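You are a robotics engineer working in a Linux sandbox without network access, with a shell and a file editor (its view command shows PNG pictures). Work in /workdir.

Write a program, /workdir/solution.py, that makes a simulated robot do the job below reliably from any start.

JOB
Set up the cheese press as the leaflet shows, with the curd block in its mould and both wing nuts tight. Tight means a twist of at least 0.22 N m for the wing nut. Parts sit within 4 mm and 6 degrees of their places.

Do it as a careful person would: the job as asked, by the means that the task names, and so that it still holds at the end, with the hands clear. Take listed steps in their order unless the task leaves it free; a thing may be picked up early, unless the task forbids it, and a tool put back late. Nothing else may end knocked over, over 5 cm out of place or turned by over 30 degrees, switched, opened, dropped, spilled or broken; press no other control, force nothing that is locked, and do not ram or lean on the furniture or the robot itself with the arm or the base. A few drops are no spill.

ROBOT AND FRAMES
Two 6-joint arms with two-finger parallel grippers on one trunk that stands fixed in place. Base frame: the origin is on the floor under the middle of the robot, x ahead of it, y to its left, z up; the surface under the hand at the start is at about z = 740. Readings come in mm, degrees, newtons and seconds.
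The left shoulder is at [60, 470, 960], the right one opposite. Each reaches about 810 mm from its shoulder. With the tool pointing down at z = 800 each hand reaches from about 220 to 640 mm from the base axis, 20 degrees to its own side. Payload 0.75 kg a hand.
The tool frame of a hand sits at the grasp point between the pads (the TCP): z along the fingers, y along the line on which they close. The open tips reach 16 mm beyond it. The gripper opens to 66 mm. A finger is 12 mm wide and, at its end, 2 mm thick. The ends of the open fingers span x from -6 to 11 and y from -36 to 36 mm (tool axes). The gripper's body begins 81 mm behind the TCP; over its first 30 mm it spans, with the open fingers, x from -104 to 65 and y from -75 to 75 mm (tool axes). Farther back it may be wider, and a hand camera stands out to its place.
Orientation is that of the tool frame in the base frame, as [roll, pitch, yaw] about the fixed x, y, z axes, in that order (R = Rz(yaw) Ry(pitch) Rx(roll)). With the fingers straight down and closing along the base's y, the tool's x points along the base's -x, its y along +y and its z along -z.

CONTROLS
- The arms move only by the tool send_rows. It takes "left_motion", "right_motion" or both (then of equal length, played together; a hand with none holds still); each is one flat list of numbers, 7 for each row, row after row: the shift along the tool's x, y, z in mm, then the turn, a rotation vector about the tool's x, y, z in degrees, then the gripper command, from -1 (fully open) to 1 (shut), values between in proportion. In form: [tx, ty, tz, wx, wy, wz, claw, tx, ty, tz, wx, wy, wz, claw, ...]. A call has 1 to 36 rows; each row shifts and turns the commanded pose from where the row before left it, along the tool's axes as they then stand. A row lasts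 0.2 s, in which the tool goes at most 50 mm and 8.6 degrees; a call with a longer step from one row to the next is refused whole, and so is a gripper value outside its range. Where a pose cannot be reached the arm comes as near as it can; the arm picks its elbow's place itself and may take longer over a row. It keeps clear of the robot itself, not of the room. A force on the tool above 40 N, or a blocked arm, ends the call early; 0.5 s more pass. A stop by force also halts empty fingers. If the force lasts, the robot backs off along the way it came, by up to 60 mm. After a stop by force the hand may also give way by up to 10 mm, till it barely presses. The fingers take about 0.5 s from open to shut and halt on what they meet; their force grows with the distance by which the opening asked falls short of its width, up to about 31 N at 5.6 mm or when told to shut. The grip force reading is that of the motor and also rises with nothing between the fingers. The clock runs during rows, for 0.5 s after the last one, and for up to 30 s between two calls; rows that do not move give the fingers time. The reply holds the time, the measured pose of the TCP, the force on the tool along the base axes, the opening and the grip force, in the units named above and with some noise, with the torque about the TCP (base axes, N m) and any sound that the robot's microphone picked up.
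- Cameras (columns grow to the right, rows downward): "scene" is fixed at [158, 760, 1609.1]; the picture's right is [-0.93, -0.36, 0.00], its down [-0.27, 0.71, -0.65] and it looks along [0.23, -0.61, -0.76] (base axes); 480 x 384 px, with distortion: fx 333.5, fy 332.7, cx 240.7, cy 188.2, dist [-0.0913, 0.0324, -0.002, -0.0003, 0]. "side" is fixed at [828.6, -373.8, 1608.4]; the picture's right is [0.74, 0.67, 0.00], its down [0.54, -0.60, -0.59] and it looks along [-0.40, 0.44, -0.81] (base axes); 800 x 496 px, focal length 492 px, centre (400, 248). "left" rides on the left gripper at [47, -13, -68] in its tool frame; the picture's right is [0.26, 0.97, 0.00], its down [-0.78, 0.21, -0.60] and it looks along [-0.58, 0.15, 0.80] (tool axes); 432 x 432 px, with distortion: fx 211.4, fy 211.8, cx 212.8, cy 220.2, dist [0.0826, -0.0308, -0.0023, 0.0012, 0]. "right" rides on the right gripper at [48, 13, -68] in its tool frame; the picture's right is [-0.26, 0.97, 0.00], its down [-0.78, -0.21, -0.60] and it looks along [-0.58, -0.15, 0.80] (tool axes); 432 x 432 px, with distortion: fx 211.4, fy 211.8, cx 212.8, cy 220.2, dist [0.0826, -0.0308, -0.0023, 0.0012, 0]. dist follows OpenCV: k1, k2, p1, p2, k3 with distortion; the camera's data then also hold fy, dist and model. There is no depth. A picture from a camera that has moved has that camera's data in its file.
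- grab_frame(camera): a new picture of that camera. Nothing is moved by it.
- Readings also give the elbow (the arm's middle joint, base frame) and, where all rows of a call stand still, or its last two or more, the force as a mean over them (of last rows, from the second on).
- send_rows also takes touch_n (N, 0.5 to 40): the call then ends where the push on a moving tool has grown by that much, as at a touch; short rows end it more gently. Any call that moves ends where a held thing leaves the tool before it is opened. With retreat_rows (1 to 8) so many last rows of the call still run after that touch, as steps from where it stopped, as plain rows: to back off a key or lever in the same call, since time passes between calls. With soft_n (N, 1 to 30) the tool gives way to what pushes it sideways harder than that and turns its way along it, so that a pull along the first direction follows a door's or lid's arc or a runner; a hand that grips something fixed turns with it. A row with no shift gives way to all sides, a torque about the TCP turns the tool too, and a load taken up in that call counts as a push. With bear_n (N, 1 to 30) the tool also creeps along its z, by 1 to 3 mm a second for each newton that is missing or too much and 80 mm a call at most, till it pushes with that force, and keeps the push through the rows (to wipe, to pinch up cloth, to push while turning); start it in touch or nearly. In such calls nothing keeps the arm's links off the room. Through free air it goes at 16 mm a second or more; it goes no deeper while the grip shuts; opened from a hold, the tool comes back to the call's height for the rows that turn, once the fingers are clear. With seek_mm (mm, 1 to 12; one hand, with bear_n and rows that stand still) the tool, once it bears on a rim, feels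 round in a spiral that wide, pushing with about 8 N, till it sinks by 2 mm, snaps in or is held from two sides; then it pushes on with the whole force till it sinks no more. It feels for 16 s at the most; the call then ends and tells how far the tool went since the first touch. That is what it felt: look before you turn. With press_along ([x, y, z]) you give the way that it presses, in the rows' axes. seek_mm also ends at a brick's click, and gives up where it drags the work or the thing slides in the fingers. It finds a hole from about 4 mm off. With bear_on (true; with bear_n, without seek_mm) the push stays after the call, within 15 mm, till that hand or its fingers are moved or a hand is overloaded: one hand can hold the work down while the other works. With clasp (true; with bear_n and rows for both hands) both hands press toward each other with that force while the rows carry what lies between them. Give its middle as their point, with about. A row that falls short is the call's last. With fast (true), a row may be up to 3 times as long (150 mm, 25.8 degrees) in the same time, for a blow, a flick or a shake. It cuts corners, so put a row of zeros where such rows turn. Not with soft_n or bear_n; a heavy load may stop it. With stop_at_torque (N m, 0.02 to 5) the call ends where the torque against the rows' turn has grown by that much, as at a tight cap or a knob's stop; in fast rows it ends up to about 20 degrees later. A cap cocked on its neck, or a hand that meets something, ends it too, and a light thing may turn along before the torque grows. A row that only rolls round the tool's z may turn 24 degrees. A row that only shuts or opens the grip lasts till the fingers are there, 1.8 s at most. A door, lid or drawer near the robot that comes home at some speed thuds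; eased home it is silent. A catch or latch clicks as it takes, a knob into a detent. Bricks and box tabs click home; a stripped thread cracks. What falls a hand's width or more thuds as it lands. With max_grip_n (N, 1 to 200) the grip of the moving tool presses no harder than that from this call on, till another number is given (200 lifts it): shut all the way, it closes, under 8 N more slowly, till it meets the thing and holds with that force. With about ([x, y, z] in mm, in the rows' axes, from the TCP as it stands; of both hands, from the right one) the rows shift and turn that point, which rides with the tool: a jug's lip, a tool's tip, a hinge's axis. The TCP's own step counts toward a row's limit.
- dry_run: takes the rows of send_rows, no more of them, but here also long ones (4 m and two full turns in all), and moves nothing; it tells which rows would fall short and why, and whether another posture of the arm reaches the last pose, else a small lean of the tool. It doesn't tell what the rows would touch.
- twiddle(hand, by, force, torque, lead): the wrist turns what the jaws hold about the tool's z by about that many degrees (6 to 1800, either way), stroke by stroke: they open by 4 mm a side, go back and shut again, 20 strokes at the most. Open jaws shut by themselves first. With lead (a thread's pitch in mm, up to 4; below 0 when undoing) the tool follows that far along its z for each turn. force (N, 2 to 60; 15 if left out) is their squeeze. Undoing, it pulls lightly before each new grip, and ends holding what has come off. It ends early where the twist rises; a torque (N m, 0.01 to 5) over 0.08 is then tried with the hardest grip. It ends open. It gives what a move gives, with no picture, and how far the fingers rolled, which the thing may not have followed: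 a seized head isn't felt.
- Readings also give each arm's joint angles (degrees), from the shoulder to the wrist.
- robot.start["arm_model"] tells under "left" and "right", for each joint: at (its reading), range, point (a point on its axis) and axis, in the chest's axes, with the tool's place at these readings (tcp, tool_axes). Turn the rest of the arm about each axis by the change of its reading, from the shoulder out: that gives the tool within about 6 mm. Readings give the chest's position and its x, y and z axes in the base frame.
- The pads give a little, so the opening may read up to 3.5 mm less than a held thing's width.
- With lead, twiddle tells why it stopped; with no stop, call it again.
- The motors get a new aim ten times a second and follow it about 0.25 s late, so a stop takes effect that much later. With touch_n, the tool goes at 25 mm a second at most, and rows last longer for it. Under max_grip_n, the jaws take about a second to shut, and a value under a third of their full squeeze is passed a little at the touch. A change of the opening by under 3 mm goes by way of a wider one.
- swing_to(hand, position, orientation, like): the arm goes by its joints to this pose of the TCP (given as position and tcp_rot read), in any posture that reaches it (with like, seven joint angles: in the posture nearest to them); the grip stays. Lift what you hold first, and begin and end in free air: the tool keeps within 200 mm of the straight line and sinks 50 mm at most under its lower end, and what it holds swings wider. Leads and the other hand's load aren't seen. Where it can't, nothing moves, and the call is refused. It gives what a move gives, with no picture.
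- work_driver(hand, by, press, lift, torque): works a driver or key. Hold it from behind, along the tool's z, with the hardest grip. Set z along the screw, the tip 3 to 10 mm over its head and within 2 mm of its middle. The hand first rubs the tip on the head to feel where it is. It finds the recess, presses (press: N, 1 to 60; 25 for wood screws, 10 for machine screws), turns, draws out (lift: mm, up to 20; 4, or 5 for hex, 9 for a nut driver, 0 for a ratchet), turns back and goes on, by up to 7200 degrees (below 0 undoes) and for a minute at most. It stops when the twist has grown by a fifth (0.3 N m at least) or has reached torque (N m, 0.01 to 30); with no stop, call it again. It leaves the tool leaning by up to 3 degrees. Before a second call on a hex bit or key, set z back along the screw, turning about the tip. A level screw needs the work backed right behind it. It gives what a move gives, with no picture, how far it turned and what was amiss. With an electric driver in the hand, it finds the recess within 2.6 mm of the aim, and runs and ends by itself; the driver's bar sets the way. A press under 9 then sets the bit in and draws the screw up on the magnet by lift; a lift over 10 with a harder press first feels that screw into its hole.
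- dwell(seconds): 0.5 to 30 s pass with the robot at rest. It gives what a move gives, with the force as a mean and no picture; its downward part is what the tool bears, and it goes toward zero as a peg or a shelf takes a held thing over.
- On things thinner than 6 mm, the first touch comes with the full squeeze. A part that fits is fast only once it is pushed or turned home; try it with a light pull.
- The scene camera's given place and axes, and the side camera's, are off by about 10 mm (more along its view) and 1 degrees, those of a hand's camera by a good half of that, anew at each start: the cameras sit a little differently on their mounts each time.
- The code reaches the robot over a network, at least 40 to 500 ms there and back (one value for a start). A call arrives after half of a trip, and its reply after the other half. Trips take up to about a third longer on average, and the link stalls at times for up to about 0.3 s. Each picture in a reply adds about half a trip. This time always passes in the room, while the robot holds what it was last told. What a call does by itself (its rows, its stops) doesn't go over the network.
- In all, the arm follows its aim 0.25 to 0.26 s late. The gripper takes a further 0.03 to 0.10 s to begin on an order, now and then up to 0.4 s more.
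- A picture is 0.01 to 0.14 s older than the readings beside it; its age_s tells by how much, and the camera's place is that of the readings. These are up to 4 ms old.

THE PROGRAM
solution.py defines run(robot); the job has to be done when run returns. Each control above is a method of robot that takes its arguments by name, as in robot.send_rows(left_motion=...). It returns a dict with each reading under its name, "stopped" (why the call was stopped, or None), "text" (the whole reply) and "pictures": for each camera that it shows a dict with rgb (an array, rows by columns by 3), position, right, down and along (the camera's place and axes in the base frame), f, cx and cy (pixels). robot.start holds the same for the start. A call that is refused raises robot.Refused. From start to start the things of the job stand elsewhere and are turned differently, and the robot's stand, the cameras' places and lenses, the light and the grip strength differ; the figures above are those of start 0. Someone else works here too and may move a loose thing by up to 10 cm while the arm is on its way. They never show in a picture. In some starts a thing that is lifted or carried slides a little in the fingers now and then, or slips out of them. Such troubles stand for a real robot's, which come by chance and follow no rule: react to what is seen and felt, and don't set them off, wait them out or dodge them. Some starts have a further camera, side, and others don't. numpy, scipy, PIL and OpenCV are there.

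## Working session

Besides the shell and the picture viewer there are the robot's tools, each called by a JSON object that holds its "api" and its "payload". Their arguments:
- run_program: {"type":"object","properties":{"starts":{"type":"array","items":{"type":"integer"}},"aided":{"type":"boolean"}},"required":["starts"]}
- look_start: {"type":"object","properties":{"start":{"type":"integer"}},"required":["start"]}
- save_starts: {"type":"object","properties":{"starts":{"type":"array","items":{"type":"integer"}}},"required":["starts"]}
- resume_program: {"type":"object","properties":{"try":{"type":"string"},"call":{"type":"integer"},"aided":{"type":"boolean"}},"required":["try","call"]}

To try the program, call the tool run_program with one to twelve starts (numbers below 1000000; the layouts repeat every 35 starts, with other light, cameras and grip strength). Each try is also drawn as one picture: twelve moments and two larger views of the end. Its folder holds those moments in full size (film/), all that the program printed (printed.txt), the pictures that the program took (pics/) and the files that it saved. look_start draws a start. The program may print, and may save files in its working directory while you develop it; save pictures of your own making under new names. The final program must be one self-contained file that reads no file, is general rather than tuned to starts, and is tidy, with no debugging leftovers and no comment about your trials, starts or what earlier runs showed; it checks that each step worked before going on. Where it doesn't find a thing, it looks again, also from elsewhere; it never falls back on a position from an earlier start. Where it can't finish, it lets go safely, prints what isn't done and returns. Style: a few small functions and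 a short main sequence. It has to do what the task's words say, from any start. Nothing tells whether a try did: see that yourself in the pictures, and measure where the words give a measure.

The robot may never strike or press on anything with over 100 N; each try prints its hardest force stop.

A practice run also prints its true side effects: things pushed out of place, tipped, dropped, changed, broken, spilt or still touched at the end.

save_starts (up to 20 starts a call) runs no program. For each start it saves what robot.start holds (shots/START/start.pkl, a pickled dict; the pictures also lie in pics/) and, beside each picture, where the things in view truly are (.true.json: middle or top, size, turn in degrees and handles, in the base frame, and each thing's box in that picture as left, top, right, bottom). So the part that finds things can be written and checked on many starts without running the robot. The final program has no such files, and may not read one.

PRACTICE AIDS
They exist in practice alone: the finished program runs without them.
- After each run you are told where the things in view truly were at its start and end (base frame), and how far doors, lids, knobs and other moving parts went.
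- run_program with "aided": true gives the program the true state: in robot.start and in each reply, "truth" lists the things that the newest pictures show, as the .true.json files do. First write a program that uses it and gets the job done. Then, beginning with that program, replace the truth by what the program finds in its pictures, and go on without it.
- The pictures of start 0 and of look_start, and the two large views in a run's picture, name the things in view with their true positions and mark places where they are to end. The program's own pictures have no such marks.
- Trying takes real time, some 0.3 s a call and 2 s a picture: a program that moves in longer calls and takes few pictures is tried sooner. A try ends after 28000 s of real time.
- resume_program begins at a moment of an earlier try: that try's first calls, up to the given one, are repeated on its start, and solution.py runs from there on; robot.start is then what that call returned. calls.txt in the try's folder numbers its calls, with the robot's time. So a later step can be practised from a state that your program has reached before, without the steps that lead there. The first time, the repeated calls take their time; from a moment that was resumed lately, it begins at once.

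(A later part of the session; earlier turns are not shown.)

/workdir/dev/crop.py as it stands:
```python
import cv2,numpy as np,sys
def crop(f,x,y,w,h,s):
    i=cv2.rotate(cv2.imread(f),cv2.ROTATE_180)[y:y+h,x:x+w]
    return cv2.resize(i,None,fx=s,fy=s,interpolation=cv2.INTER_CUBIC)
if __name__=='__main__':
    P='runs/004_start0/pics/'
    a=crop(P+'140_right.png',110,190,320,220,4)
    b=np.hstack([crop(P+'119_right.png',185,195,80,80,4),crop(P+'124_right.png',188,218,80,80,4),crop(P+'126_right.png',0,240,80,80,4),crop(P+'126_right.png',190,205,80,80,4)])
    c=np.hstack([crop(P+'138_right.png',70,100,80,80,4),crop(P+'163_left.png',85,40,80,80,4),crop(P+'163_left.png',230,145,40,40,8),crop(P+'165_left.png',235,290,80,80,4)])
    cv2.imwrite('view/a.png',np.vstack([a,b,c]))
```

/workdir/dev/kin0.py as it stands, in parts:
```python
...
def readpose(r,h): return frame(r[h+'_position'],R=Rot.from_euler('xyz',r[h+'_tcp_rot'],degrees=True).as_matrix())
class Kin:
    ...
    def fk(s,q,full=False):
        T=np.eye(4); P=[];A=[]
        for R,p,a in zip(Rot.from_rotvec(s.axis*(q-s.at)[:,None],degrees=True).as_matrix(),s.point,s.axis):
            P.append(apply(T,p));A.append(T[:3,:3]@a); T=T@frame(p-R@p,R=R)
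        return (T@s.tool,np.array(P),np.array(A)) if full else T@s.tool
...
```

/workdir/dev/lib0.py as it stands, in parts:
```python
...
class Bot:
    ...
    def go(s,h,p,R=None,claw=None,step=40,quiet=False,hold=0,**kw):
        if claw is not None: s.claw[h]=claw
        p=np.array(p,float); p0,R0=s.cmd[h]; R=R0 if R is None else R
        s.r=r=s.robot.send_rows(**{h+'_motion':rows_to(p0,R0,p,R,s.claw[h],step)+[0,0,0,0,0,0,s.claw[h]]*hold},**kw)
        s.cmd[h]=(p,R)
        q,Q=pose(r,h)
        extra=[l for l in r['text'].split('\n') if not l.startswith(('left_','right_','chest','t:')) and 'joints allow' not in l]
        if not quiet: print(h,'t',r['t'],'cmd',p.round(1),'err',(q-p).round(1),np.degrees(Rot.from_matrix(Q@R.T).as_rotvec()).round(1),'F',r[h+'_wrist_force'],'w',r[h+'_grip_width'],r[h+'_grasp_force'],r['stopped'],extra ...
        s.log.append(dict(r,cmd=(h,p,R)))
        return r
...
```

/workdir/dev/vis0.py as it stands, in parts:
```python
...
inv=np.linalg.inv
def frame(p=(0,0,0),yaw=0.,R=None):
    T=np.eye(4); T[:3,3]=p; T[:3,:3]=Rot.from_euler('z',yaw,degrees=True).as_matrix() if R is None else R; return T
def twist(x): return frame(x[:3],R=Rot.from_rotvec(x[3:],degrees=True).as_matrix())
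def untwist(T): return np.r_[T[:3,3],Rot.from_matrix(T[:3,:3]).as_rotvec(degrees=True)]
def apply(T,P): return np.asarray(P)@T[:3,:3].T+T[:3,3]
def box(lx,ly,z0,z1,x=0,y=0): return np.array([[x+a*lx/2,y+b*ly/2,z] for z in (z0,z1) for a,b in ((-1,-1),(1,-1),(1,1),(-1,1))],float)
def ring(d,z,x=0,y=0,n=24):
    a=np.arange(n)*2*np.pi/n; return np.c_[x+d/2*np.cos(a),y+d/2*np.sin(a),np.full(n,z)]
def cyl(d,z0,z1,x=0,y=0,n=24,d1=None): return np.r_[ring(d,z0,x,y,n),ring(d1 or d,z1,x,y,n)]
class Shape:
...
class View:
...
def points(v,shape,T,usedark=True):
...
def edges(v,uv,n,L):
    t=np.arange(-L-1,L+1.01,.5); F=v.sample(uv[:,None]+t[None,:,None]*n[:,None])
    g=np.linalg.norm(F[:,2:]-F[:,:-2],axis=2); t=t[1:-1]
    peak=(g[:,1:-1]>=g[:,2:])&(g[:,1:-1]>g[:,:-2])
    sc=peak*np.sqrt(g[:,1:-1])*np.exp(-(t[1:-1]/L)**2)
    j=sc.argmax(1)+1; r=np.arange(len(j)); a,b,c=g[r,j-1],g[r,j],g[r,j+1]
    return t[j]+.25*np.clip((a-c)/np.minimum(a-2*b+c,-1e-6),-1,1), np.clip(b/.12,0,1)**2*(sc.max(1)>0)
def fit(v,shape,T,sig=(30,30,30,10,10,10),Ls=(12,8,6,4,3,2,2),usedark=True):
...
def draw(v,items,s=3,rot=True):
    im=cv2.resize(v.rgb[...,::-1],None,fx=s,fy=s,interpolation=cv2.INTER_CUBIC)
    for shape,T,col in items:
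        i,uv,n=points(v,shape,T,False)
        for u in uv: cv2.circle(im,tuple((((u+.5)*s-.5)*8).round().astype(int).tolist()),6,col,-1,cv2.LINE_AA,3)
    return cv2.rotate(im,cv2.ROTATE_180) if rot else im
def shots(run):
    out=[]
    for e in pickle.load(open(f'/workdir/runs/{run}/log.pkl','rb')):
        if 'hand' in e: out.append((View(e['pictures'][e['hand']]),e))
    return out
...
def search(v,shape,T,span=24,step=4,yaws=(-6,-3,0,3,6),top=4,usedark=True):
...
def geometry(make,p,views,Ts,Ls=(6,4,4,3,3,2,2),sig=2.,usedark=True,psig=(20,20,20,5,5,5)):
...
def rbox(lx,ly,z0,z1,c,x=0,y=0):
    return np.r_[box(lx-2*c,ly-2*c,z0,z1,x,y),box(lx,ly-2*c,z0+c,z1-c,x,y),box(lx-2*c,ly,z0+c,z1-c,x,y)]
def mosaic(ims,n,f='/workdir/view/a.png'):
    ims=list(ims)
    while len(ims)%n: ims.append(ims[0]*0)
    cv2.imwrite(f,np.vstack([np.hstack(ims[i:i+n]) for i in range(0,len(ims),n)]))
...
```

{"api": "run_program", "payload": {"starts": [0], "aided": true}}

```text
start 0: the program ran to its end; ended at 35 s after 28 calls; force stops 0; side effects: none; picture: runs/006_start0/film.png
truly, at the start (base frame, mm): press base middle [501.0, 44.0, 827.0], turned 8.0 degrees; drain grid middle [525.0, 228.0, 746.0], turned -131.0 degrees; cheese mould middle [450.0, 363.0, 765.0], turned 28.0 degrees; curd block middle [459.0, 534.0, 772.0], turned 130.0 degrees; press block middle [301.0, -108.0, 760.0], turned -159.0 degrees; cross bar middle [376.0, -235.0, 749.0], turned -2.0 degrees; spacer sleeve middle [551.0, -316.0, 750.0], turned 72.0 degrees; spacer sleeve middle [250.0, 99.0, 750.0], turned -51.0 degrees; wing nut middle [332.0, 134.0, 752.0], turned -102.0 degrees; wing nut middle [548.0, -208.0, 752.0], turned 49.0 degrees
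truly, at the end (base frame, mm): press base middle [494.0, 37.0, 827.0], turned 12.0 degrees; drain grid middle [525.0, 228.0, 746.0], turned -131.0 degrees; cheese mould middle [450.0, 363.0, 765.0], turned 28.0 degrees; curd block middle [459.0, 534.0, 772.0], turned 130.0 degrees; press block middle [301.0, -108.0, 760.0], turned -159.0 degrees; cross bar middle [376.0, -235.0, 749.0], turned -2.0 degrees; spacer sleeve middle [551.0, -316.0, 750.0], turned 72.0 degrees; spacer sleeve middle [250.0, 99.0, 750.0], turned -51.0 degrees; wing nut middle [332.0, 134.0, 752.0], turned -102.0 degrees; wing nut middle [548.0, -208.0, 752.0], turned 49.0 degrees; curd board middle [533.0, 516.0, 746.0], turned -76.0 degrees
left t 1.9 cmd [ 300.  400. 1000.] err [-3.5 -1.8 -0.8] [-0.1  0.3 -0.1] F [2.9, -1.1, 0.9] w 65.8 0.1 None []
right t 4.3 cmd [350. -60. 980.] err [-0.7  0.7 -7. ] [-1.   0.1  0.1] F [2.7, 3.6, 0.1] w 65.9 0.0 None []
right t 6.3 cmd [385.   0. 850.] err [ 3.1 -4.1  2.6] [-0.3 -0.1 -0. ] F [-2.4, -3.1, 0.5] w 65.9 0.0 None []
right t 8.4 cmd [408.  33. 850.] err [ 3.3 -3.6  2.6] [-0.1 -0.3 -0. ] F [-3.3, -5.4, 0.8] w 65.9 0.1 None []
right t 11.0 cmd [408.  33. 850.] err [ 0.9 -1.6  2.9] [-0.3 -0.7  0.8] F [-4.2, -4.8, 0.3] w 8.5 30.6 None []
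right t 13.3 cmd [402.  17. 850.] err [2.7 7.2 2.4] [ 0.6 -1.4  1.1] F [6.9, 10.8, 0.1] w 8.3 31.1 None []
[([497.0, 41.0, 827.0], 10.0, 0)]
right t 15.5 cmd [396.   1. 850.] err [ -1.1  -0.4 -11.5] [-1.1  0.7  0.1] F [-1.7, -1.9, -0.1] w 0.0 24.3 stopped in row 5 (right hand): the held thing left the tool; the commanded pose is now the measured one ['stopped in row 5 (right hand): the held thing left the tool; the commanded pose is now the measured one']
[([494.0, 37.0, 827.0], 12.0, 0)]
right t 17.8 cmd [390. -15. 850.] err [ -2.7   1.7 -18.4] [-1.7  1.   0.3] F [3.3, 4.0, -1.7] w 0.0 24.3 None []
[([494.0, 37.0, 827.0], 12.0, 0)]
right t 20.0 cmd [384. -31. 850.] err [ -3.4   1.9 -17.1] [-1.8  0.8  0.4] F [3.4, 3.5, -1.2] w 0.0 24.3 None []
[([494.0, 37.0, 827.0], 12.0, 0)]
right t 22.3 cmd [378. -47. 850.] err [ -2.1   1.  -16.2] [-1.8  0.8  0.4] F [2.7, 3.8, -2.0] w 0.0 24.1 None []
[([494.0, 37.0, 827.0], 12.0, 0)]
right t 24.6 cmd [372. -63. 850.] err [ -2.4   2.1 -14.8] [-1.6  0.8  0.5] F [3.1, 3.7, -1.1] w 0.0 23.7 None []
[([494.0, 37.0, 827.0], 12.0, 0)]
right t 26.8 cmd [366. -79. 850.] err [ -2.9   1.7 -14.7] [-1.6  0.7  0.5] F [3.2, 3.8, -1.7] w 0.0 24.2 None []
[([494.0, 37.0, 827.0], 12.0, 0)]
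right t 29.1 cmd [360. -95. 850.] err [ -2.3   2.8 -12.9] [-1.5  0.7  0.5] F [2.1, 3.4, -2.0] w 0.0 24.4 None []
[([494.0, 37.0, 827.0], 12.0, 0)]
right t 31.8 cmd [360. -95. 850.] err [ -2.3   2.6 -12.6] [-1.4  0.8  0.7] F [1.8, 2.3, -1.8] w 65.9 0.0 None []
right t 33.0 cmd [ 340. -125.  880.] err [ -0.1   6.4 -12.3] [-1.1  0.5  0.7] F [3.0, 2.6, -2.4] w 65.9 0.0 None []
right t 34.5 cmd [ 340. -125. 1000.] err [ -3.2   3.6 -15.7] [-1.6  1.   0.6] F [0.9, 1.1, -2.4] w 65.9 0.0 None []
```

```bash
cd /workdir; cat > dev/pics.py <<'E'
import cv2,numpy as np,glob,sys
run=glob.glob(f'/workdir/runs/{sys.argv[1]}*')[0]
fs=[f for f in sorted(glob.glob(run+'/pics/*.png'),key=lambda f:int(f.split('/')[-1].split('_')[0])) if ('left' in f or 'right' in f) and '/000_' not in f]
sel=eval(sys.argv[2]) if len(sys.argv)>2 else range(len(fs)); n=int(sys.argv[3]) if len(sys.argv)>3 else 4; s=float(sys.argv[4]) if len(sys.argv)>4 else 1
ims=[]
for k in sel:
    if k>=len(fs): break
    f=fs[k]; i=cv2.resize(cv2.rotate(cv2.imread(f),cv2.ROTATE_180),None,fx=s,fy=s,interpolation=cv2.INTER_CUBIC if s>1 else cv2.INTER_AREA); cv2.putText(i,f'{k}:'+f.split('/')[-1][:-4],(5,i.shape[0]-8),0,.6,(0,0,255),2); ims.append(i)
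while len(ims)%n: ims.append(ims[0]*0)
cv2.imwrite('/workdir/view/a.png',np.vstack([np.hstack(ims[i:i+n]) for i in range(0,len(ims),n)])); print(len(fs),'pics')
E
python3 dev/pics.py 006 'range(4)'
```

```text
12 pics
```

View /workdir/view/a.png

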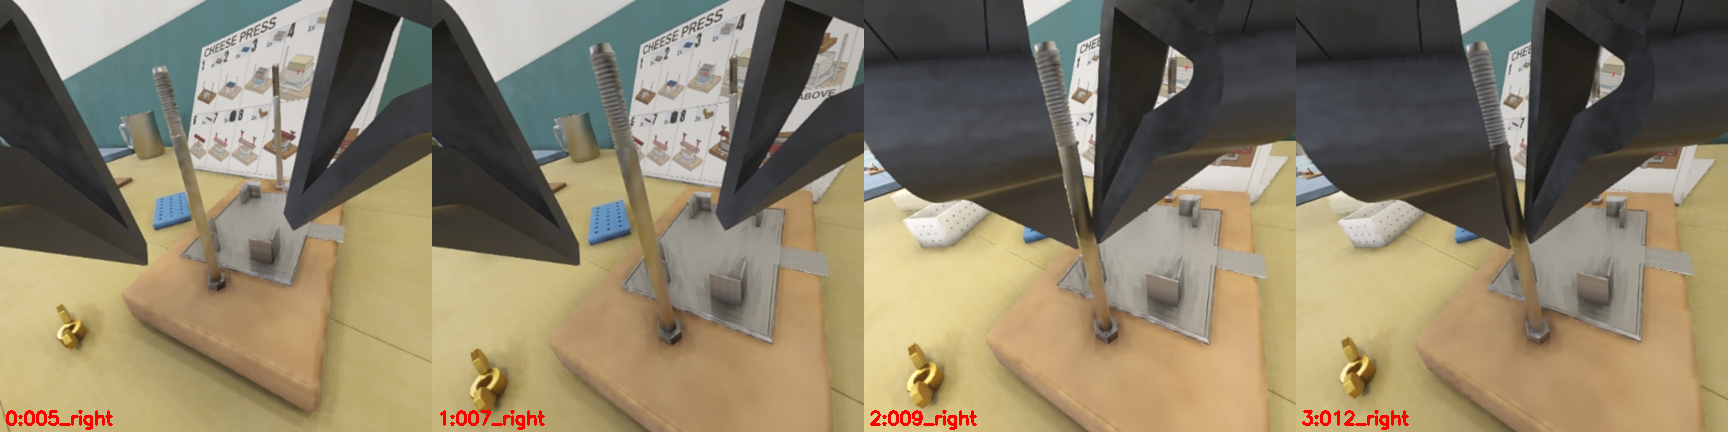

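```bash
cd /workdir; python3 -c "
import cv2,numpy as np,sys
sys.path.insert(0,'dev')
from crop import crop
def g(i): return (255*(i/255.)**.55).astype(np.uint8)
P='runs/004_start0/pics/'
a=np.hstack([g(crop(P+'126_right.png',0,0,432,300,2)),g(crop(P+'171_left.png',0,0,432,300,2))])
b=np.hstack([g(crop(P+'126_right.png',100,190,72,90,6)),g(crop(P+'126_right.png',265,160,72,90,6)),g(crop(P+'171_left.png',90,160,72,90,6)),g(crop(P+'171_left.png',270,200,72,90,6))])
c=np.hstack([g(crop(P+'175_left.png',0,0,432,300,2)),g(cv2.resize(cv2.imread('shots/22/pics/000_scene.png')[10:160,120:336],None,fx=4,fy=4,interpolation=cv2.INTER_CUBIC))])
cv2.imwrite('view/a.png',np.vstack([a,b,c]))
"
```

```text
(no output)
```

View /workdir/view/a.png

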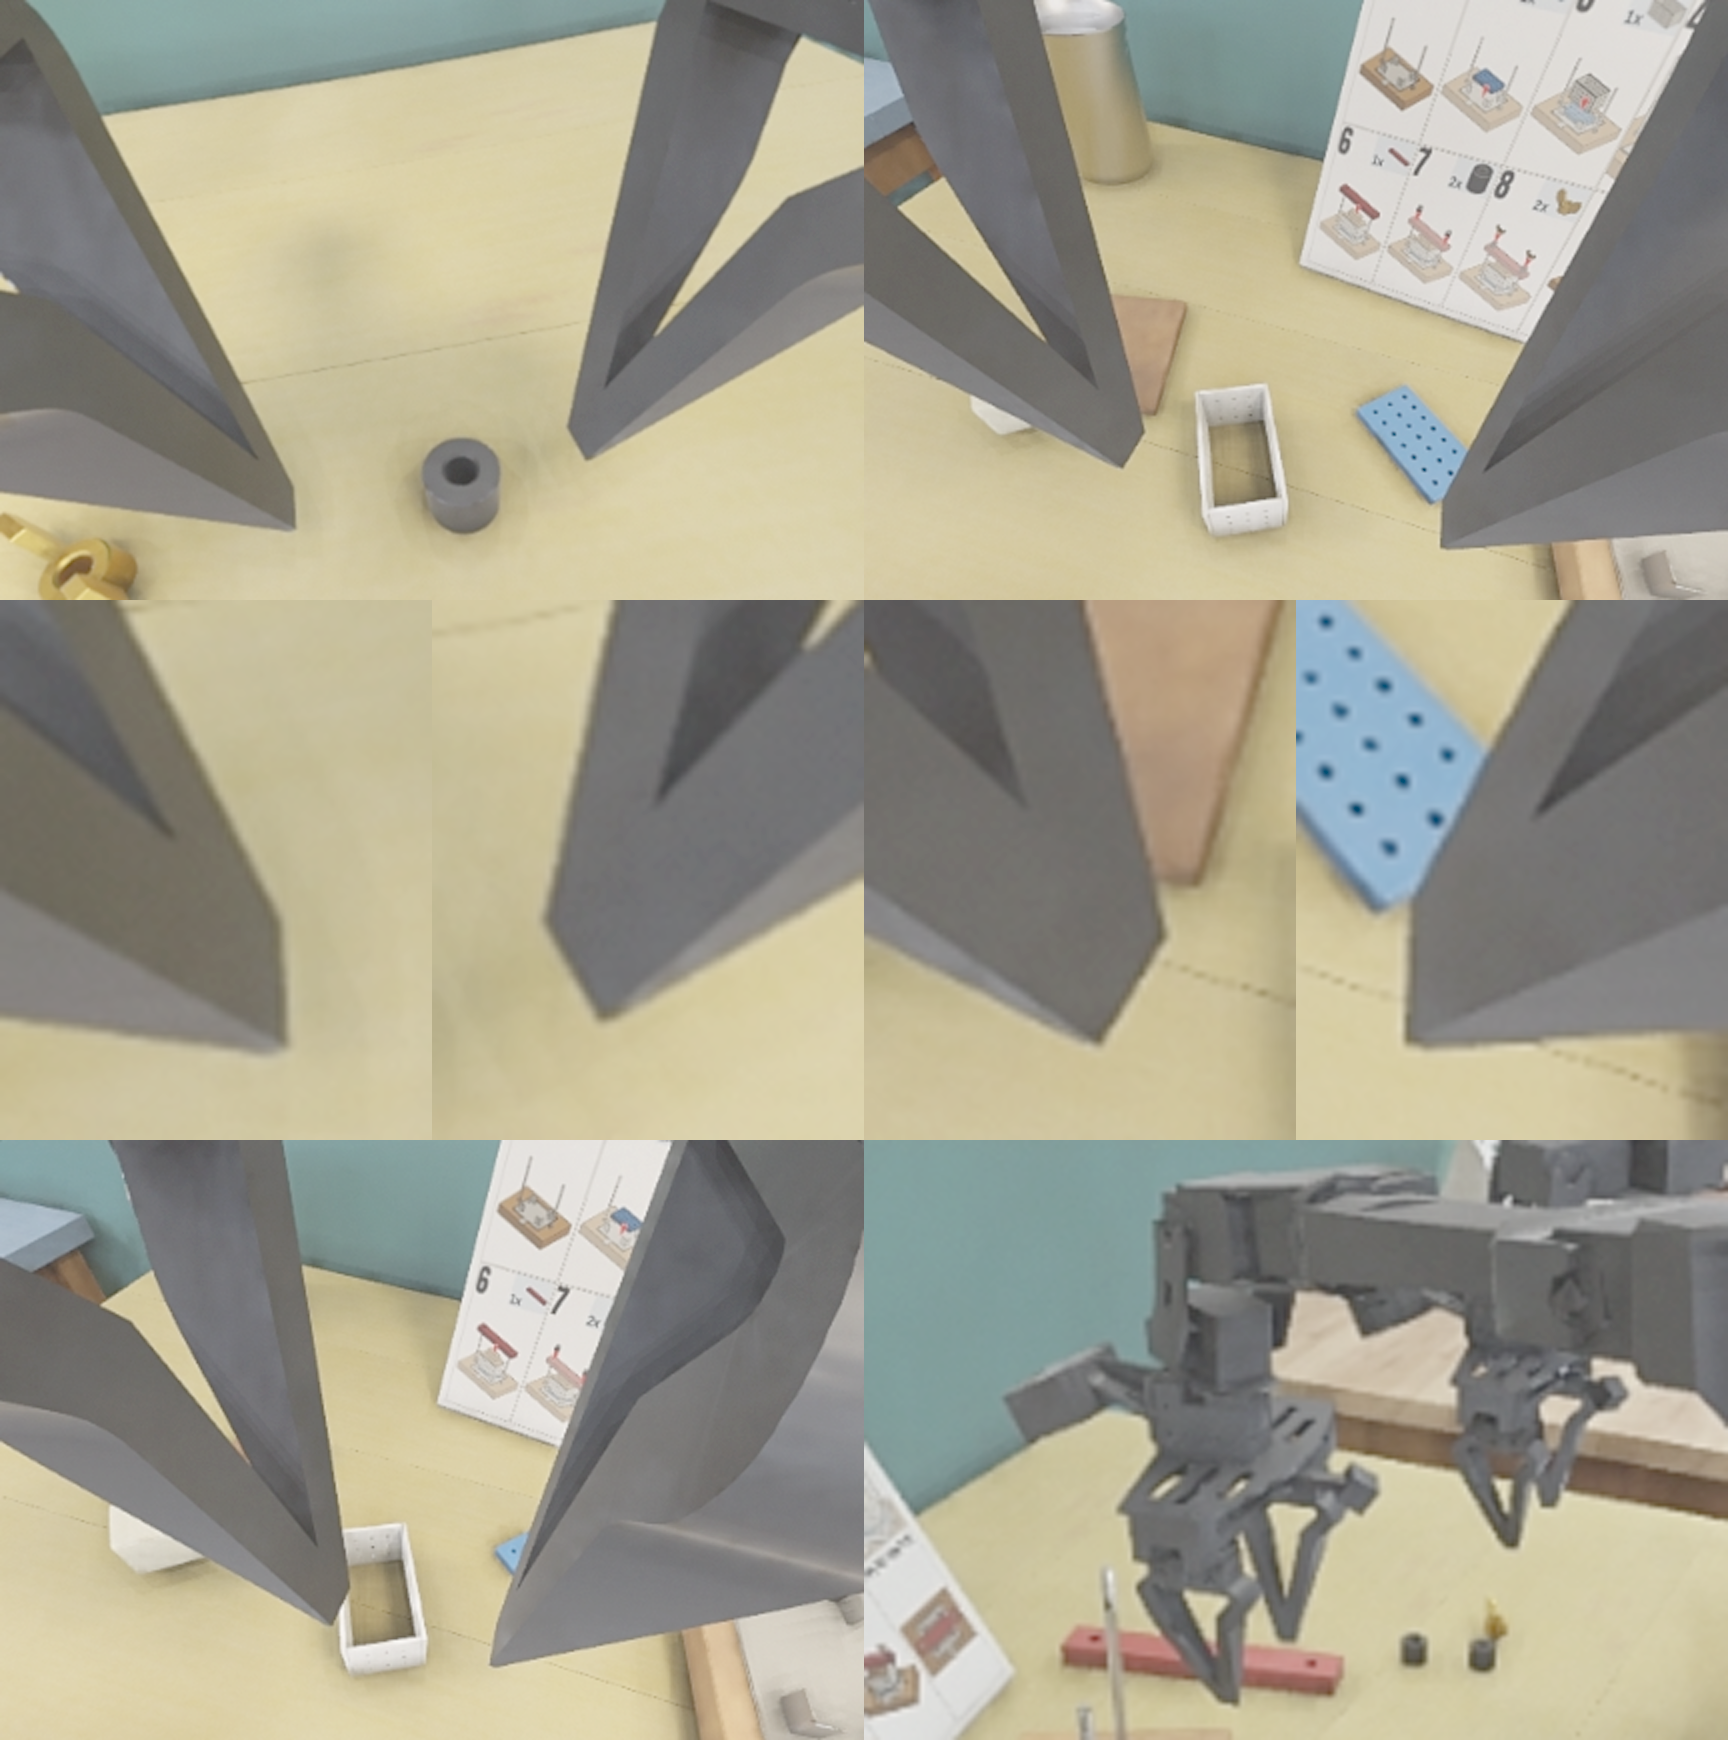

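```bash
cd /workdir; cat > dev/t4.py <<'E'
import sys; sys.path.insert(0,'dev')
from kin0 import *
np.set_printoptions(suppress=True,linewidth=200)
class Lines:
    def __init__(s,segs,n=(25,6,25)):
        P=[];D=[]
        for k,(a,b) in enumerate(segs):
            a,b=np.array(a,float),np.array(b,float); m=n[k%3]
            for i in range(m): P.append(a+(b-a)*(i+1)/(m+1)); D.append((b-a)/np.linalg.norm(b-a))
        s.P,s.D=np.array(P),np.array(D)
    def outline(s,eye): return np.arange(len(s.P))
def make(xa,xb,xf,xo,yo,xt,yt,dy,zt=16,w=66):
    segs=[]
    for sg in (1,-1):
        y=w/2+dy
        segs+=[((xa,sg*y,zt),(xf,sg*y,-35)),((xa,sg*y,zt),(xb,sg*y,zt)),((xb+xt,sg*(y+yt),zt),(xo,sg*(y+yo),-25))]
    return Lines(segs)
if __name__=='__main__':
    V=[];Ts=[]
    for s in range(35):
        d=pickle.load(open(f'shots/{s}/start.pkl','rb'))
        for h in ('left','right'):
            v=View(d['pictures'][h]); V.append(v); Ts.append(inv(v.T)@readpose(d,h))
            if s<3: print(h,untwist(inv(Ts[-1])).round(2))
    p=dict(xa=-4,xb=6,xf=-16,xo=20,yo=12,xt=0,yt=1,dy=0)
    sh=make(**p)
    mosaic([draw(V[k],[(sh,Ts[k],(0,255,0))],1.1) for k in range(8)],4)
E
python3 dev/t4.py
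```

```text
left [ 46.97 -11.87 -67.82 -31.14 -23.93  72.43]
right [ 47.52  12.91 -67.37 -25.67 -33.44 100.84]
left [ 48.42 -12.86 -67.69 -31.2  -23.92  72.51]
right [ 47.34  12.77 -67.5  -25.66 -33.33 100.85]
left [ 47.36 -13.32 -67.6  -31.07 -23.98  72.35]
right [ 47.59  12.18 -67.44 -25.7  -33.4  100.66]
```

View /workdir/view/a.png

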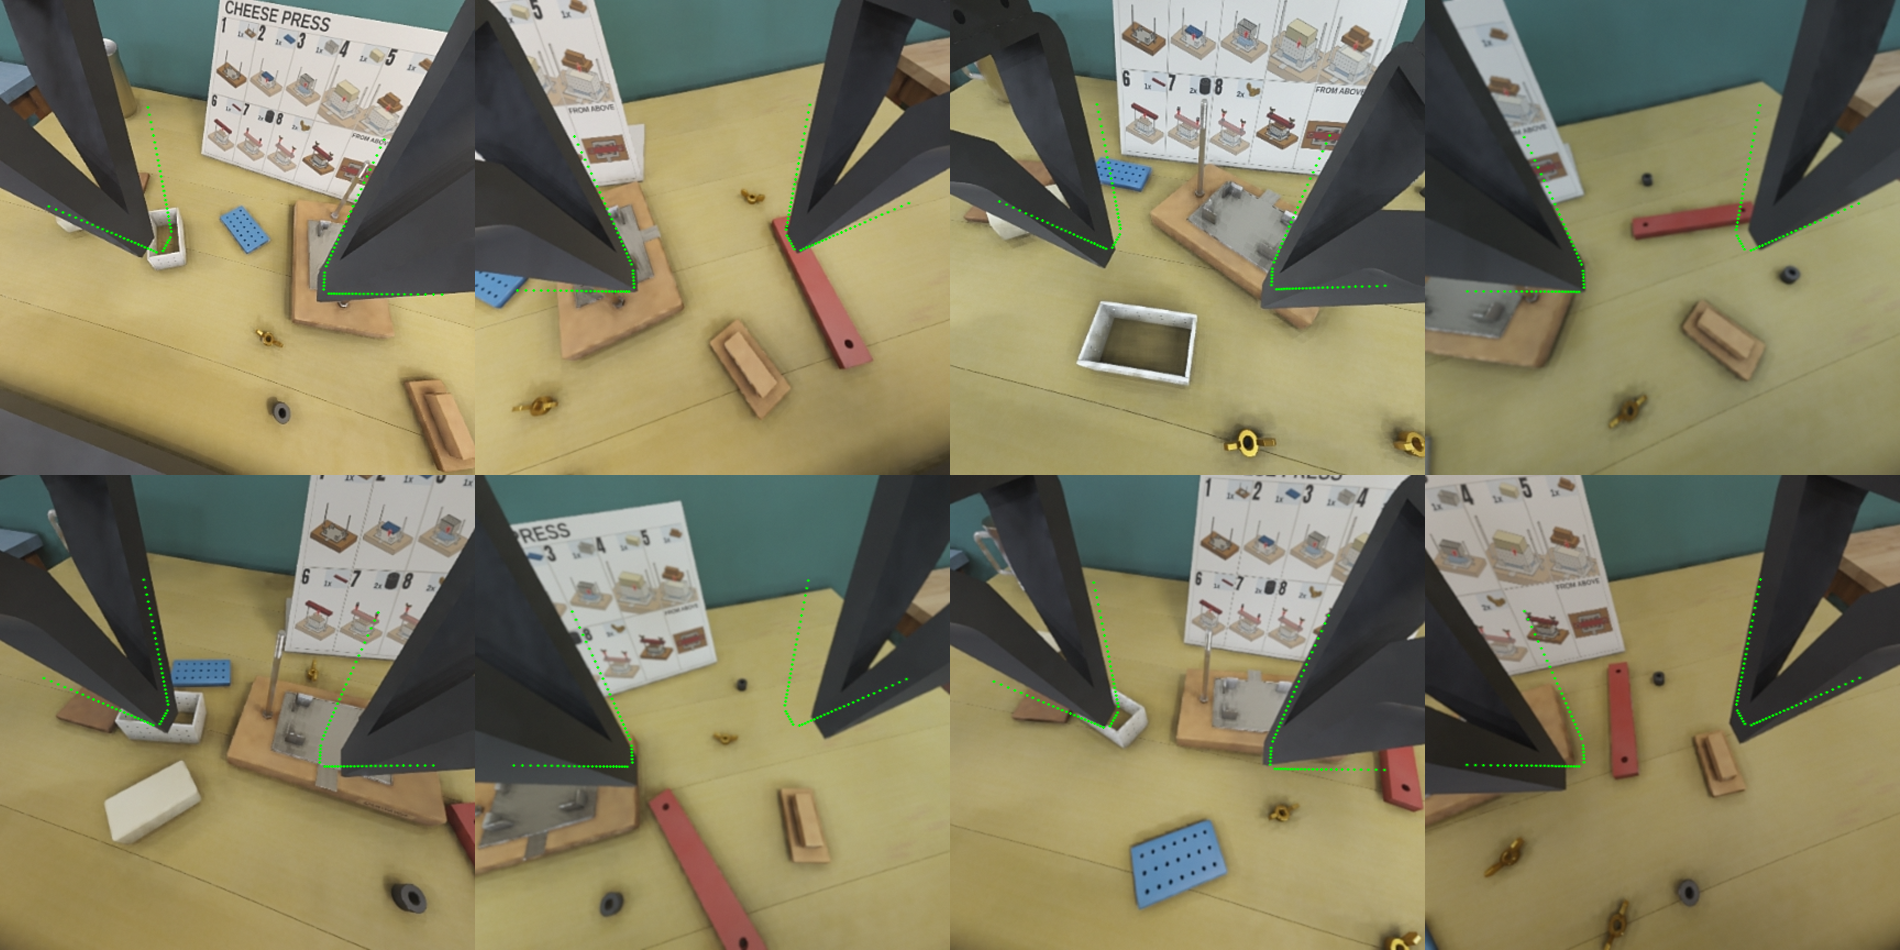

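```bash
cd /workdir; cat > dev/t5.py <<'E'
import sys; sys.path.insert(0,'dev')
from t4 import *
import itertools
V=[];T0=[]
for s in range(35):
    d=pickle.load(open(f'shots/{s}/start.pkl','rb'))
    for h in ('left','right'):
        v=View(d['pictures'][h]); V.append(v); T0.append(inv(v.T)@readpose(d,h))
p=dict(xa=-4,xb=6,xf=-16,xo=20,yo=12,xt=0,yt=1,dy=0)
def coarse(v,sh,T):
    i,uv,n=points(v,sh,T,False); n=n*np.repeat([1,-1,-1,-1,1,1],[25,6,25]*2)[:,None]
    L=cv2.GaussianBlur(np.log(v.rgb.max(2)+20.).astype(np.float32),(0,0),2); best=(-9,)
    G=np.array(list(itertools.product(np.arange(-14,15,1.),np.arange(-14,15,1.),np.arange(-18,19,2.))))
    uv=v.px((apply(T,sh.P)[None]+G[:,None]).reshape(-1,3)).reshape(len(G),-1,2).astype(np.float32)
    f=lambda u:cv2.remap(L,u.astype(np.float32),None,cv2.INTER_LINEAR,borderMode=cv2.BORDER_REPLICATE)
    sc=(f(uv+2*n)-f(uv-2*n)).mean(1); k=abs(sc).argmax()
    return frame(G[k])@T,sc[k]
sh=make(**p)
for it in range(2):
    R=[coarse(v,sh,T) for v,T in zip(V,T0)]; Ts=[r[0] for r in R]; print(np.round([r[1] for r in R],2)[:20])
    import vis0
    p,Ts=geometry(make,p,V,Ts,Ls=(8,6,4,4,3,2,2),sig=5,usedark=False,psig=(10,10,10,.5,.5,.5))
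    D=np.array([untwist(inv(a)@b) for a,b in zip(T0,Ts)]); print('mean',D.mean(0).round(2),'sd',D.std(0).round(2))
    sh=make(**p)
print(D[:8].round(1))
E=np.array([(b-a)[:3,3] for a,b in zip(T0,Ts)]); print('cam frame mean',E.mean(0),E.std(0))
mosaic([draw(V[k],[(sh,Ts[k],(0,255,0))],1.1,)[:330] for k in range(8)],4)
pickle.dump((p,Ts),open('dev/mount.pkl','wb'))
E
python3 dev/t5.py | cut -c1-260 | grep -v '^ *[01]\.'
```

```text
[-0.29 -0.33 -0.29 -0.29 -0.32 -0.3  -0.3  -0.35 -0.28 -0.32 -0.33 -0.3  -0.29 -0.33 -0.31 -0.3  -0.31 -0.3  -0.28 -0.34]
{'xa': '-1.51+-1.23', 'xb': '7.47+-3.58', 'xf': '-10.46+-1.23', 'xo': '19.21+-1.17', 'yo': '8.50+-0.27', 'xt': '1.47+-3.58', 'yt': '-2.85+-0.30', 'dy': '-2.30+-0.45'} [0.96 0.91 0.9  0.95 0.91 0.89 0.92 0.97 0.93 0.93 0.92 0.85 0.9  0.96 0.85 0.95 0.94 0.9  0.
mean [ 3.79 -0.81 -5.82  0.12  0.    0.01] sd [3.81 3.74 4.93 1.25 0.47 0.32]
[-0.36 -0.39 -0.35 -0.36 -0.46 -0.35 -0.35 -0.46 -0.3  -0.4  -0.39 -0.4  -0.34 -0.36 -0.34 -0.4  -0.38 -0.36 -0.36 -0.41]
{'xa': '-1.26+-1.23', 'xb': '7.54+-3.58', 'xf': '-10.19+-1.23', 'xo': '19.39+-1.17', 'yo': '8.43+-0.27', 'xt': '1.55+-3.58', 'yt': '-2.81+-0.30', 'dy': '-2.62+-0.45'} [0.96 0.91 0.9  0.95 0.92 0.88 0.94 0.97 0.92 0.94 0.92 0.85 0.9  0.96 0.86 0.96 0.91 0.89 0.
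mean [ 4.   -0.8  -6.63  0.12  0.    0.01] sd [3.77 3.76 4.87 1.26 0.48 0.32]
[[  6.6   1.5 -10.8  -1.8   0.3  -0.2]
 [  1.4   0.6  -4.9   1.1  -0.2   0.2]
 [  6.3   0.1  -0.6  -1.4   0.5  -0.1]
 [  4.7  -0.2 -12.1   1.5  -0.7   0.4]
 [  4.4  -7.2  -9.2  -0.3  -0.    0.1]
 [ 11.2  -1.5 -14.2   1.7   1.1   0.2]
 [  0.5   0.6  -5.2  -1.4  -0.6  -0.4]
 [  7.8   7.1  -7.5   0.7   0.   -0.4]]
cam frame mean [-0.69369964  0.46086638 -7.91805085] [3.00188749 2.93028516 5.62983209]
```

View /workdir/view/a.png

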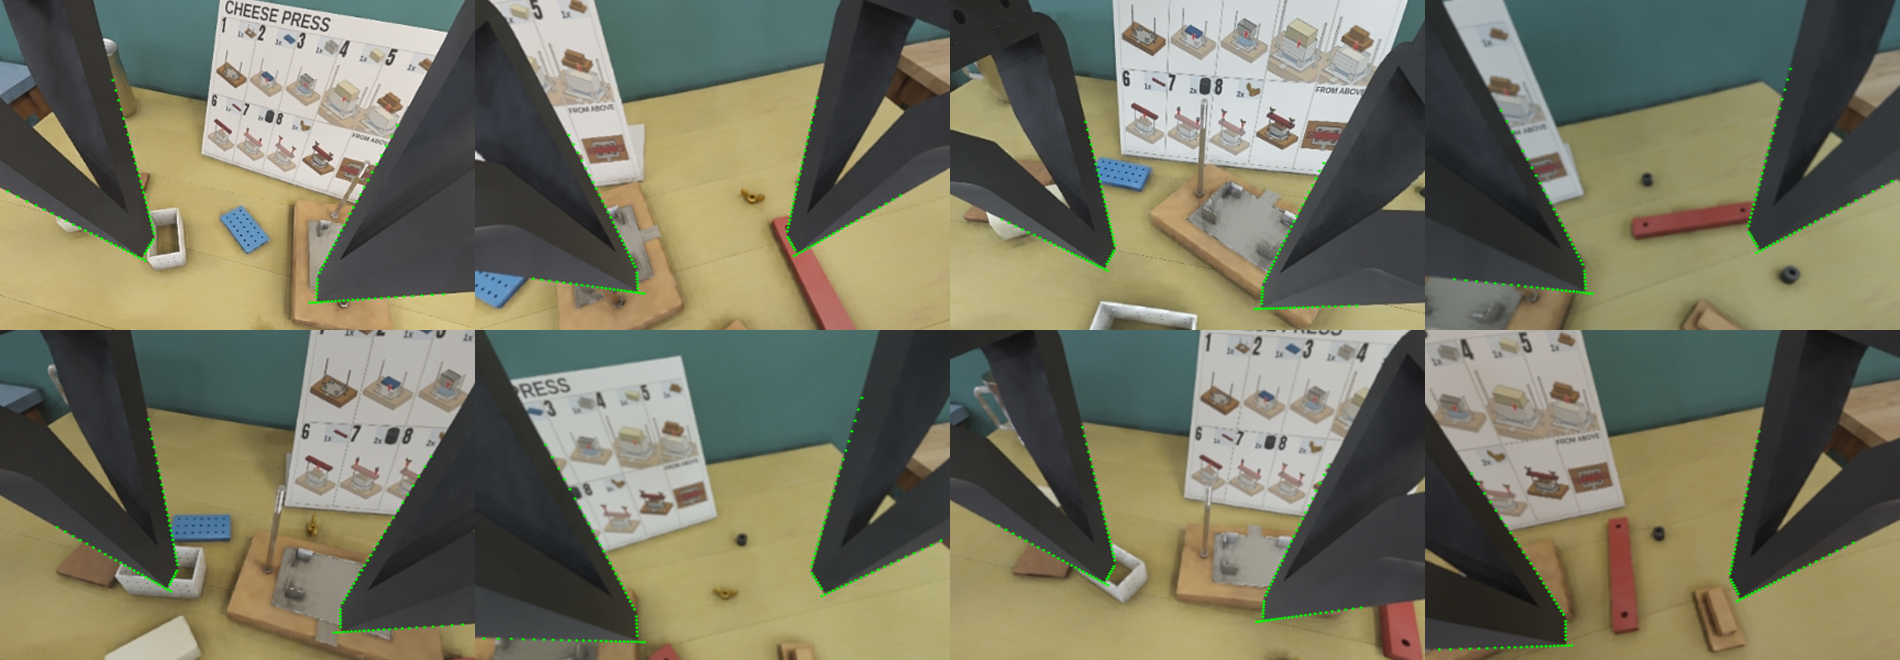

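```bash
cd /workdir; cat > dev/t6.py <<'E'
import sys; sys.path.insert(0,'dev')
from t4 import *
from scipy.optimize import least_squares
p,Ts=pickle.load(open('dev/mount.pkl','rb'))
V=[];T0=[];obs=[]
def collect(v,T,w,k,skip=()):
    sh=make(**p,w=w); seg=np.repeat(np.arange(6),[25,6,25]*2)
    T,q,_=fit(v,sh,T,sig=(3,3,3,1,1,1),Ls=(8,6,4,3,2),usedark=False)
    i,uv,n=points(v,sh,T,False); r,wt=edges(v,uv,n,3); ok=(wt>.9)&(abs(r)<2)&(sh.P[i,2]>-22)&~np.isin(seg[i],skip)&((sh.P[i,2]<14)|(seg[i]%3==1))
    obs.append((k,w,seg[i][ok],v.rays((uv+r[:,None]*n)[ok]))); return q
for s in range(35):
    d=pickle.load(open(f'shots/{s}/start.pkl','rb'))
    for h in ('left','right'):
        v=View(d['pictures'][h]); T0.append(inv(v.T)@readpose(d,h)); collect(v,Ts[len(T0)-1],d[h+'_grip_width'],len(T0)-1)
S=shots('004_start0')
for k in (26,27,28): print(S[k][1]['reading']['left_grip_width'],collect(S[k][0],Ts[0],S[k][1]['reading']['left_grip_width'],0,skip=() if k<28 else (0,1,3,4)))
def res(x):
    xa,xb,xf,xo,yo,yt,dy,zt,yf,zb=x[:10]; M=x[10:].reshape(-1,6); out=[(M/[3,3,6,.5,.5,.5]).ravel()]
    for k,w,seg,rays in obs:
        T=twist(M[k])@T0[k]; L=[]
        for sg in (1,-1):
            y=w/2+dy
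            L+=[((xa,sg*y,zt),(xf,sg*(y+yf),-24)),((xa,sg*y,zt),(xb,sg*y,zb)),((xb,sg*(y+yt),zb),(xo,sg*(y+yo),-24))]
        L=apply(T,np.array(L)); n=np.cross(L[:,0],L[:,1]); n/=np.linalg.norm(n[:,:2],axis=1,keepdims=True)
        out.append((rays*n[seg]).sum(1)*211/.5*(3 if k==0 else 1))
    return np.concatenate(out)
x0=np.r_[-4,6,-12,20,10,0,0,16,0,16,np.zeros(420)]
import scipy.sparse as sp
rows=[np.c_[np.zeros((420,10)),np.eye(420)]]
for k,w,seg,rays in obs:
    r=np.zeros((len(seg),430)); r[:,:10]=1; r[:,10+6*k:16+6*k]=1; rows.append(r)
r=least_squares(res,x0,jac_sparsity=sp.csr_matrix(np.vstack(rows)),loss='soft_l1',x_scale='jac',max_nfev=60)
print(dict(zip('xa xb xf xo yo yt dy zt yf zb'.split(),r.x[:10].round(2)))); M=r.x[10:].reshape(-1,6); print(M.mean(0).round(2),M.std(0).round(2),M[:2].round(2),np.median(abs(r.fun[420:]))*.5)
pickle.dump((r.x,T0),open('dev/mount2.pkl','wb'))
E
time python3 dev/t6.py
```

```text
65.8 0.955972
50.1 0.79520094
32.9 0.5953202
{'xa': np.float64(-0.76), 'xb': np.float64(8.76), 'xf': np.float64(-14.4), 'xo': np.float64(16.74), 'yo': np.float64(18.64), 'yt': np.float64(2.52), 'dy': np.float64(-0.47), 'zt': np.float64(14.56), 'yf': np.float64(3.71), 'zb': np.float64(14.52)}
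[-0.7  -0.26 -0.25  0.03 -0.04 -0.01] [3.12 3.38 6.23 0.34 0.32 0.38] [[ 3.71  0.91 -5.34  0.02  0.2   0.01]
 [-0.37  1.59  2.9   0.18  0.11  0.29]] 0.088672501188026
real	0m10.649s
user	0m10.463s
sys	0m0.274s
```

```bash
cd /workdir
cat > dev/t7.py <<'E'
import sys; sys.path.insert(0,'dev')
from kin0 import *
from scipy.optimize import least_squares
np.set_printoptions(suppress=True,linewidth=200)
def base():
    h,gx,gy,gl,gm,gh,gt=32,57,34.4,23,18.6,56.8,3.7;z=h+1.5;G=[]
    for a in (1,-1):
        for b in (1,-1):
            pr=[(0,z),(-gt,z),(-gt,gh-5),(-.7,gh),(0,gh)]
            G.append(np.array([(a*x,b*(gy+u),w) for u,w in pr for x in (gx,gx-gl)]))
            G.append(np.array([(a*(gx+u),b*y,w) for u,w in pr for y in (gy,gy-gm)]))
    return Shape([box(247.6,147.8,3.6,h),box(143.7,103.3,h,h+2.3),cyl(7.8,h,175,88),cyl(7.8,h,175,-88),cyl(14.7,h,h+6.8,88,n=6),cyl(14.7,h,h+6.8,-88,n=6)]+G,step=2.5)
t=3.3
O={'base':(base(),frame((501,44,740),8)),
'grid':(Shape([box(104,58,0,12)],[ring(4.8,12,i*13.4,j*17.1,8) for i in range(-3,4) for j in (-1,0,1)],step=2),frame((525,228,740),-131)),
'mould':(Shape([box(104,t,0,50,0,29-t/2),box(104,t,0,50,0,t/2-29),box(t,58-2*t,0,50,52-t/2),box(t,58-2*t,0,50,t/2-52)],step=2),frame((450,363,740),28)),
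'block':(Shape([box(94,48,0,12.6),box(62.6,22.1,12.6,40)],step=2),frame((301,-108,740),-159)),
'bar':(Shape([box(220,36,0,18)],[ring(10,18,88),ring(10,18,-88)],step=2),frame((376,-235,740),-2)),
'sl1':(Shape([cyl(22,0,20)],[ring(9.5,20)],step=1),frame((551,-316,740),0)),
'curd':(Shape([rbox(92,46,0,40,1)],step=2),frame((459,534,752),130))}
if __name__=='__main__':
    S=shots('004_start0'); obs=[]
    for k,(v,e) in enumerate(S[:27]):
        a=(-2,-8,0,5.3,2.2,-2.2) if e['hand']=='right' else (-1,-2,-4,-3.3,2.8,3.2)
        C=frame(v.T[:3,3]+a[:3],R=twist(np.array(a,float))[:3,:3]@v.T[:3,:3])
        for name,(sh,W) in O.items():
            T=inv(C)@W; ud=name!='sl1'
            if T[2,3]<20 or np.linalg.norm(T[:3,3])>380: continue
            n=len(points(v,sh,T,ud)[0]); n0=len(sh.outline(inv(T)[:3,3]))
            if n<.55*n0: continue
            T,q,Cov=max((fit(v,sh,c,sig=(10,10,10,3,3,3),Ls=(8,6,4,3,2,2) if ud else (4,3,2,2),usedark=ud) for c in search(v,sh,T,usedark=ud,step=3,top=5)),key=lambda r:r[1])
            print(k,e['hand'],name,round(float(q),2),untwist(inv(W)@C@T).round(1))
            if q>.55: obs.append((k,e['hand'],name,T,Cov,readpose(e['reading'],e['hand']),np.array(e['reading'][e['hand']+'_joint angles'])[J]))
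    pickle.dump(obs,open('dev/obs0.pkl','wb'))
E
python3 dev/t7.py | sed 's/  */ /g' | paste - - | column -t -s$'\t'
cat > dev/t8.py <<'E'
import sys; sys.path.insert(0,'dev')
from t7 import *
obs=pickle.load(open('dev/obs0.pkl','rb')); x,T0=pickle.load(open('dev/mount2.pkl','rb')); M=x[10:].reshape(-1,6)
st=pickle.load(open('shots/0/start.pkl','rb')); K={h:Kin(st,h) for h in ('left','right')}
mount={h:inv(twist(M[i])@T0[i]) for i,h in enumerate(('left','right'))}
names=list(O)
def model(h,q,Tr,par):
    k=K[h]; F,P,A=k.fk(q,True)
    tq=np.array([np.cross(c-P,[0,0,-1])*m for c,m in ((P[2]*.5+P[1]*.5,.8),(P[2]*.5+P[4]*.5,.8),(F[:3,3]*.4+P[4]*.6,.9))]); tq[0,2:]=0; tq[1,3:]=0
    tau=(tq.sum(0)*A).sum(1)/100
    return k.fk(q+par[:6]+par[6:12]*tau)@inv(F)@Tr@twist(par[12:18])
def run(sd,label):
    def res(x,show=False):
        out=[x[:36]/np.tile(sd,2)]; W={}
        for i,n in enumerate(names):
            d=x[36+3*i:39+3*i]; W[n]=O[n][1]@frame((d[0],d[1],0),d[2]); out.append(d/[.3,.3,.3 if n!='sl1' else 30])
        for k,h,n,T,Cov,Tr,q in obs:
            C=model(h,q,Tr,x[:18] if h=='left' else x[18:36])@mount[h]
            r=untwist(inv(T)@inv(C)@W[n]); Cv=Cov*4+np.diag([.5,.5,.5,.2,.2,.2])**2
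            out.append(np.linalg.solve(np.linalg.cholesky(Cv),r))
            if show: print(k,h[0],n,r.round(1))
        return np.concatenate(out)
    r=least_squares(res,np.zeros(36+3*len(names)),loss='soft_l1')
    print(label,'cost',r.cost.round(1)); print(r.x[:18].round(2)); print(r.x[18:36].round(2)); return res,r.x
e=1e-3
run(np.r_[[3]*6,[e]*6,[e]*6],'offsets')
run(np.r_[[3]*6,[e]*6,[e]*3,[3]*3],'offsets+toolrot')
run(np.r_[[3]*6,[1]*6,[e]*3,[.3]*3],'offsets+sag')
res,x=run(np.r_[[3]*6,[1]*6,[5]*3,[3]*3],'all'); res(x,True)
E
python3 dev/t8.py | sed 's/  */ /g'
```

```text
offsets cost 105.2
[-1.61 -0.05 -0.26 4.08 0.8 0.59 -0. -0. 0. -0. 0. 0. 0. -0. -0. 0. -0. -0. ]
[-1.69 -1.21 1.37 5.44 -1.43 -0.63 0. -0. 0. -0. 0. 0. 0. 0. 0. -0. -0. -0. ]
offsets+toolrot cost 101.6
[-1.6 -0.09 -0.19 4.03 0.72 0.26 -0. -0. 0. -0. -0. 0. 0. -0. 0. 0.1 0.02 -0.41]
[-1.71 -1.25 1.46 5.35 -1.47 -0.23 0. -0. -0. -0. 0. 0. 0. 0. 0. -0.3 -0.16 -0.45]
offsets+sag cost 98.9
[-1.58 0.03 -0.43 3.99 0.67 0.63 -0. -0.02 0.08 -0.19 -0.07 -0. 0. -0. -0. 0.12 -0.01 -0.01]
[-1.7 -0.95 1.39 5.29 -1.76 -0.64 -0. -0.05 0.07 -0.58 0.71 0. 0. 0. 0. -0.34 -0.05 -0.01]
all cost 79.8
[-1.6 0.41 -0.66 4. 0.85 0.2 0. -0.04 0.07 -0.37 -0.24 0. 0.43 -0.28 -0.44 0.06 -0.14 -0.37]
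[-1.96 -2.02 1.98 5.34 -1.41 -0.51 -0. 0.04 -0.16 -1.21 0.96 0. 2.48 1.92 3.93 -0.31 -0.06 -0.18]
1 r base [ 0.7 0.8 -0.4 0.2 -0.2 0.2]
1 r block [ 1.8 -1.5 0.8 -1.9 -2.7 -0.2]
3 r bar [ 0.5 -0.8 -0.3 -0.1 0. -0.1]
3 r sl1 [-5.6 1.5 3.2 0.3 1.8 6.3]
4 r bar [ 0.6 -0.1 1.2 0.3 0.4 -0. ]
4 r sl1 [12. -3.1 -6.3 1.5 0.1 -4.4]
6 r base [ 0.4 2.3 -0.7 0.9 -0.2 -0. ]
8 r sl1 [-0.2 -1.2 -1.6 0. 2.2 -3.4]
9 r sl1 [-1.2 -0.3 1.1 0.3 1.6 3.4]
10 r block [-1.8 3.3 3.6 1.2 1.4 -1.8]
11 r base [-0.1 -0.1 -1.3 0.3 -0.2 -0.2]
12 r base [-0.2 0.9 0.5 0.3 0. -0.2]
13 r base [-0.9 0.5 0. 0.4 -0.1 0.1]
14 r base [-1.5 -0.2 -0.4 0.4 -0.1 0. ]
14 r grid [10.5 4.3 6.1 0.4 0.3 0.1]
15 r base [ 0.4 -0.9 0.7 0.1 -0.2 -0.2]
16 l mould [ 0.2 -0.1 -0.6 -0.1 0.7 0. ]
17 l mould [-0.1 -0.1 -0.4 -0.4 0.4 -0. ]
18 l grid [-0.4 -2.1 1.5 0.8 0.1 0.1]
18 l mould [ 0.3 0.1 0. 0.1 0.2 -0.1]
19 l curd [-0.6 0.9 0.6 2. -0.2 -0.2]
20 l grid [ 0.2 -0.8 0.9 1. -0.6 -0.3]
21 l grid [-0.1 0.1 0. 1.3 -0. -0.2]
22 l base [ 0.1 -0.3 -0.2 -0.1 -0.2 0.1]
22 l grid [ 1.7 -0.5 3.5 -1.1 -0.4 -0.1]
23 l base [-0.3 0.1 -0.3 -0. 0. 0.1]
24 l base [-0.1 -0.2 -0.4 -0. -0. 0.1]
25 l base [ 0.3 -0.1 0.2 -0. 0. 0. ]
26 l mould [ 0.1 0.2 -0.2 -0.3 0.6 0. ]bash: column: command not found
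```

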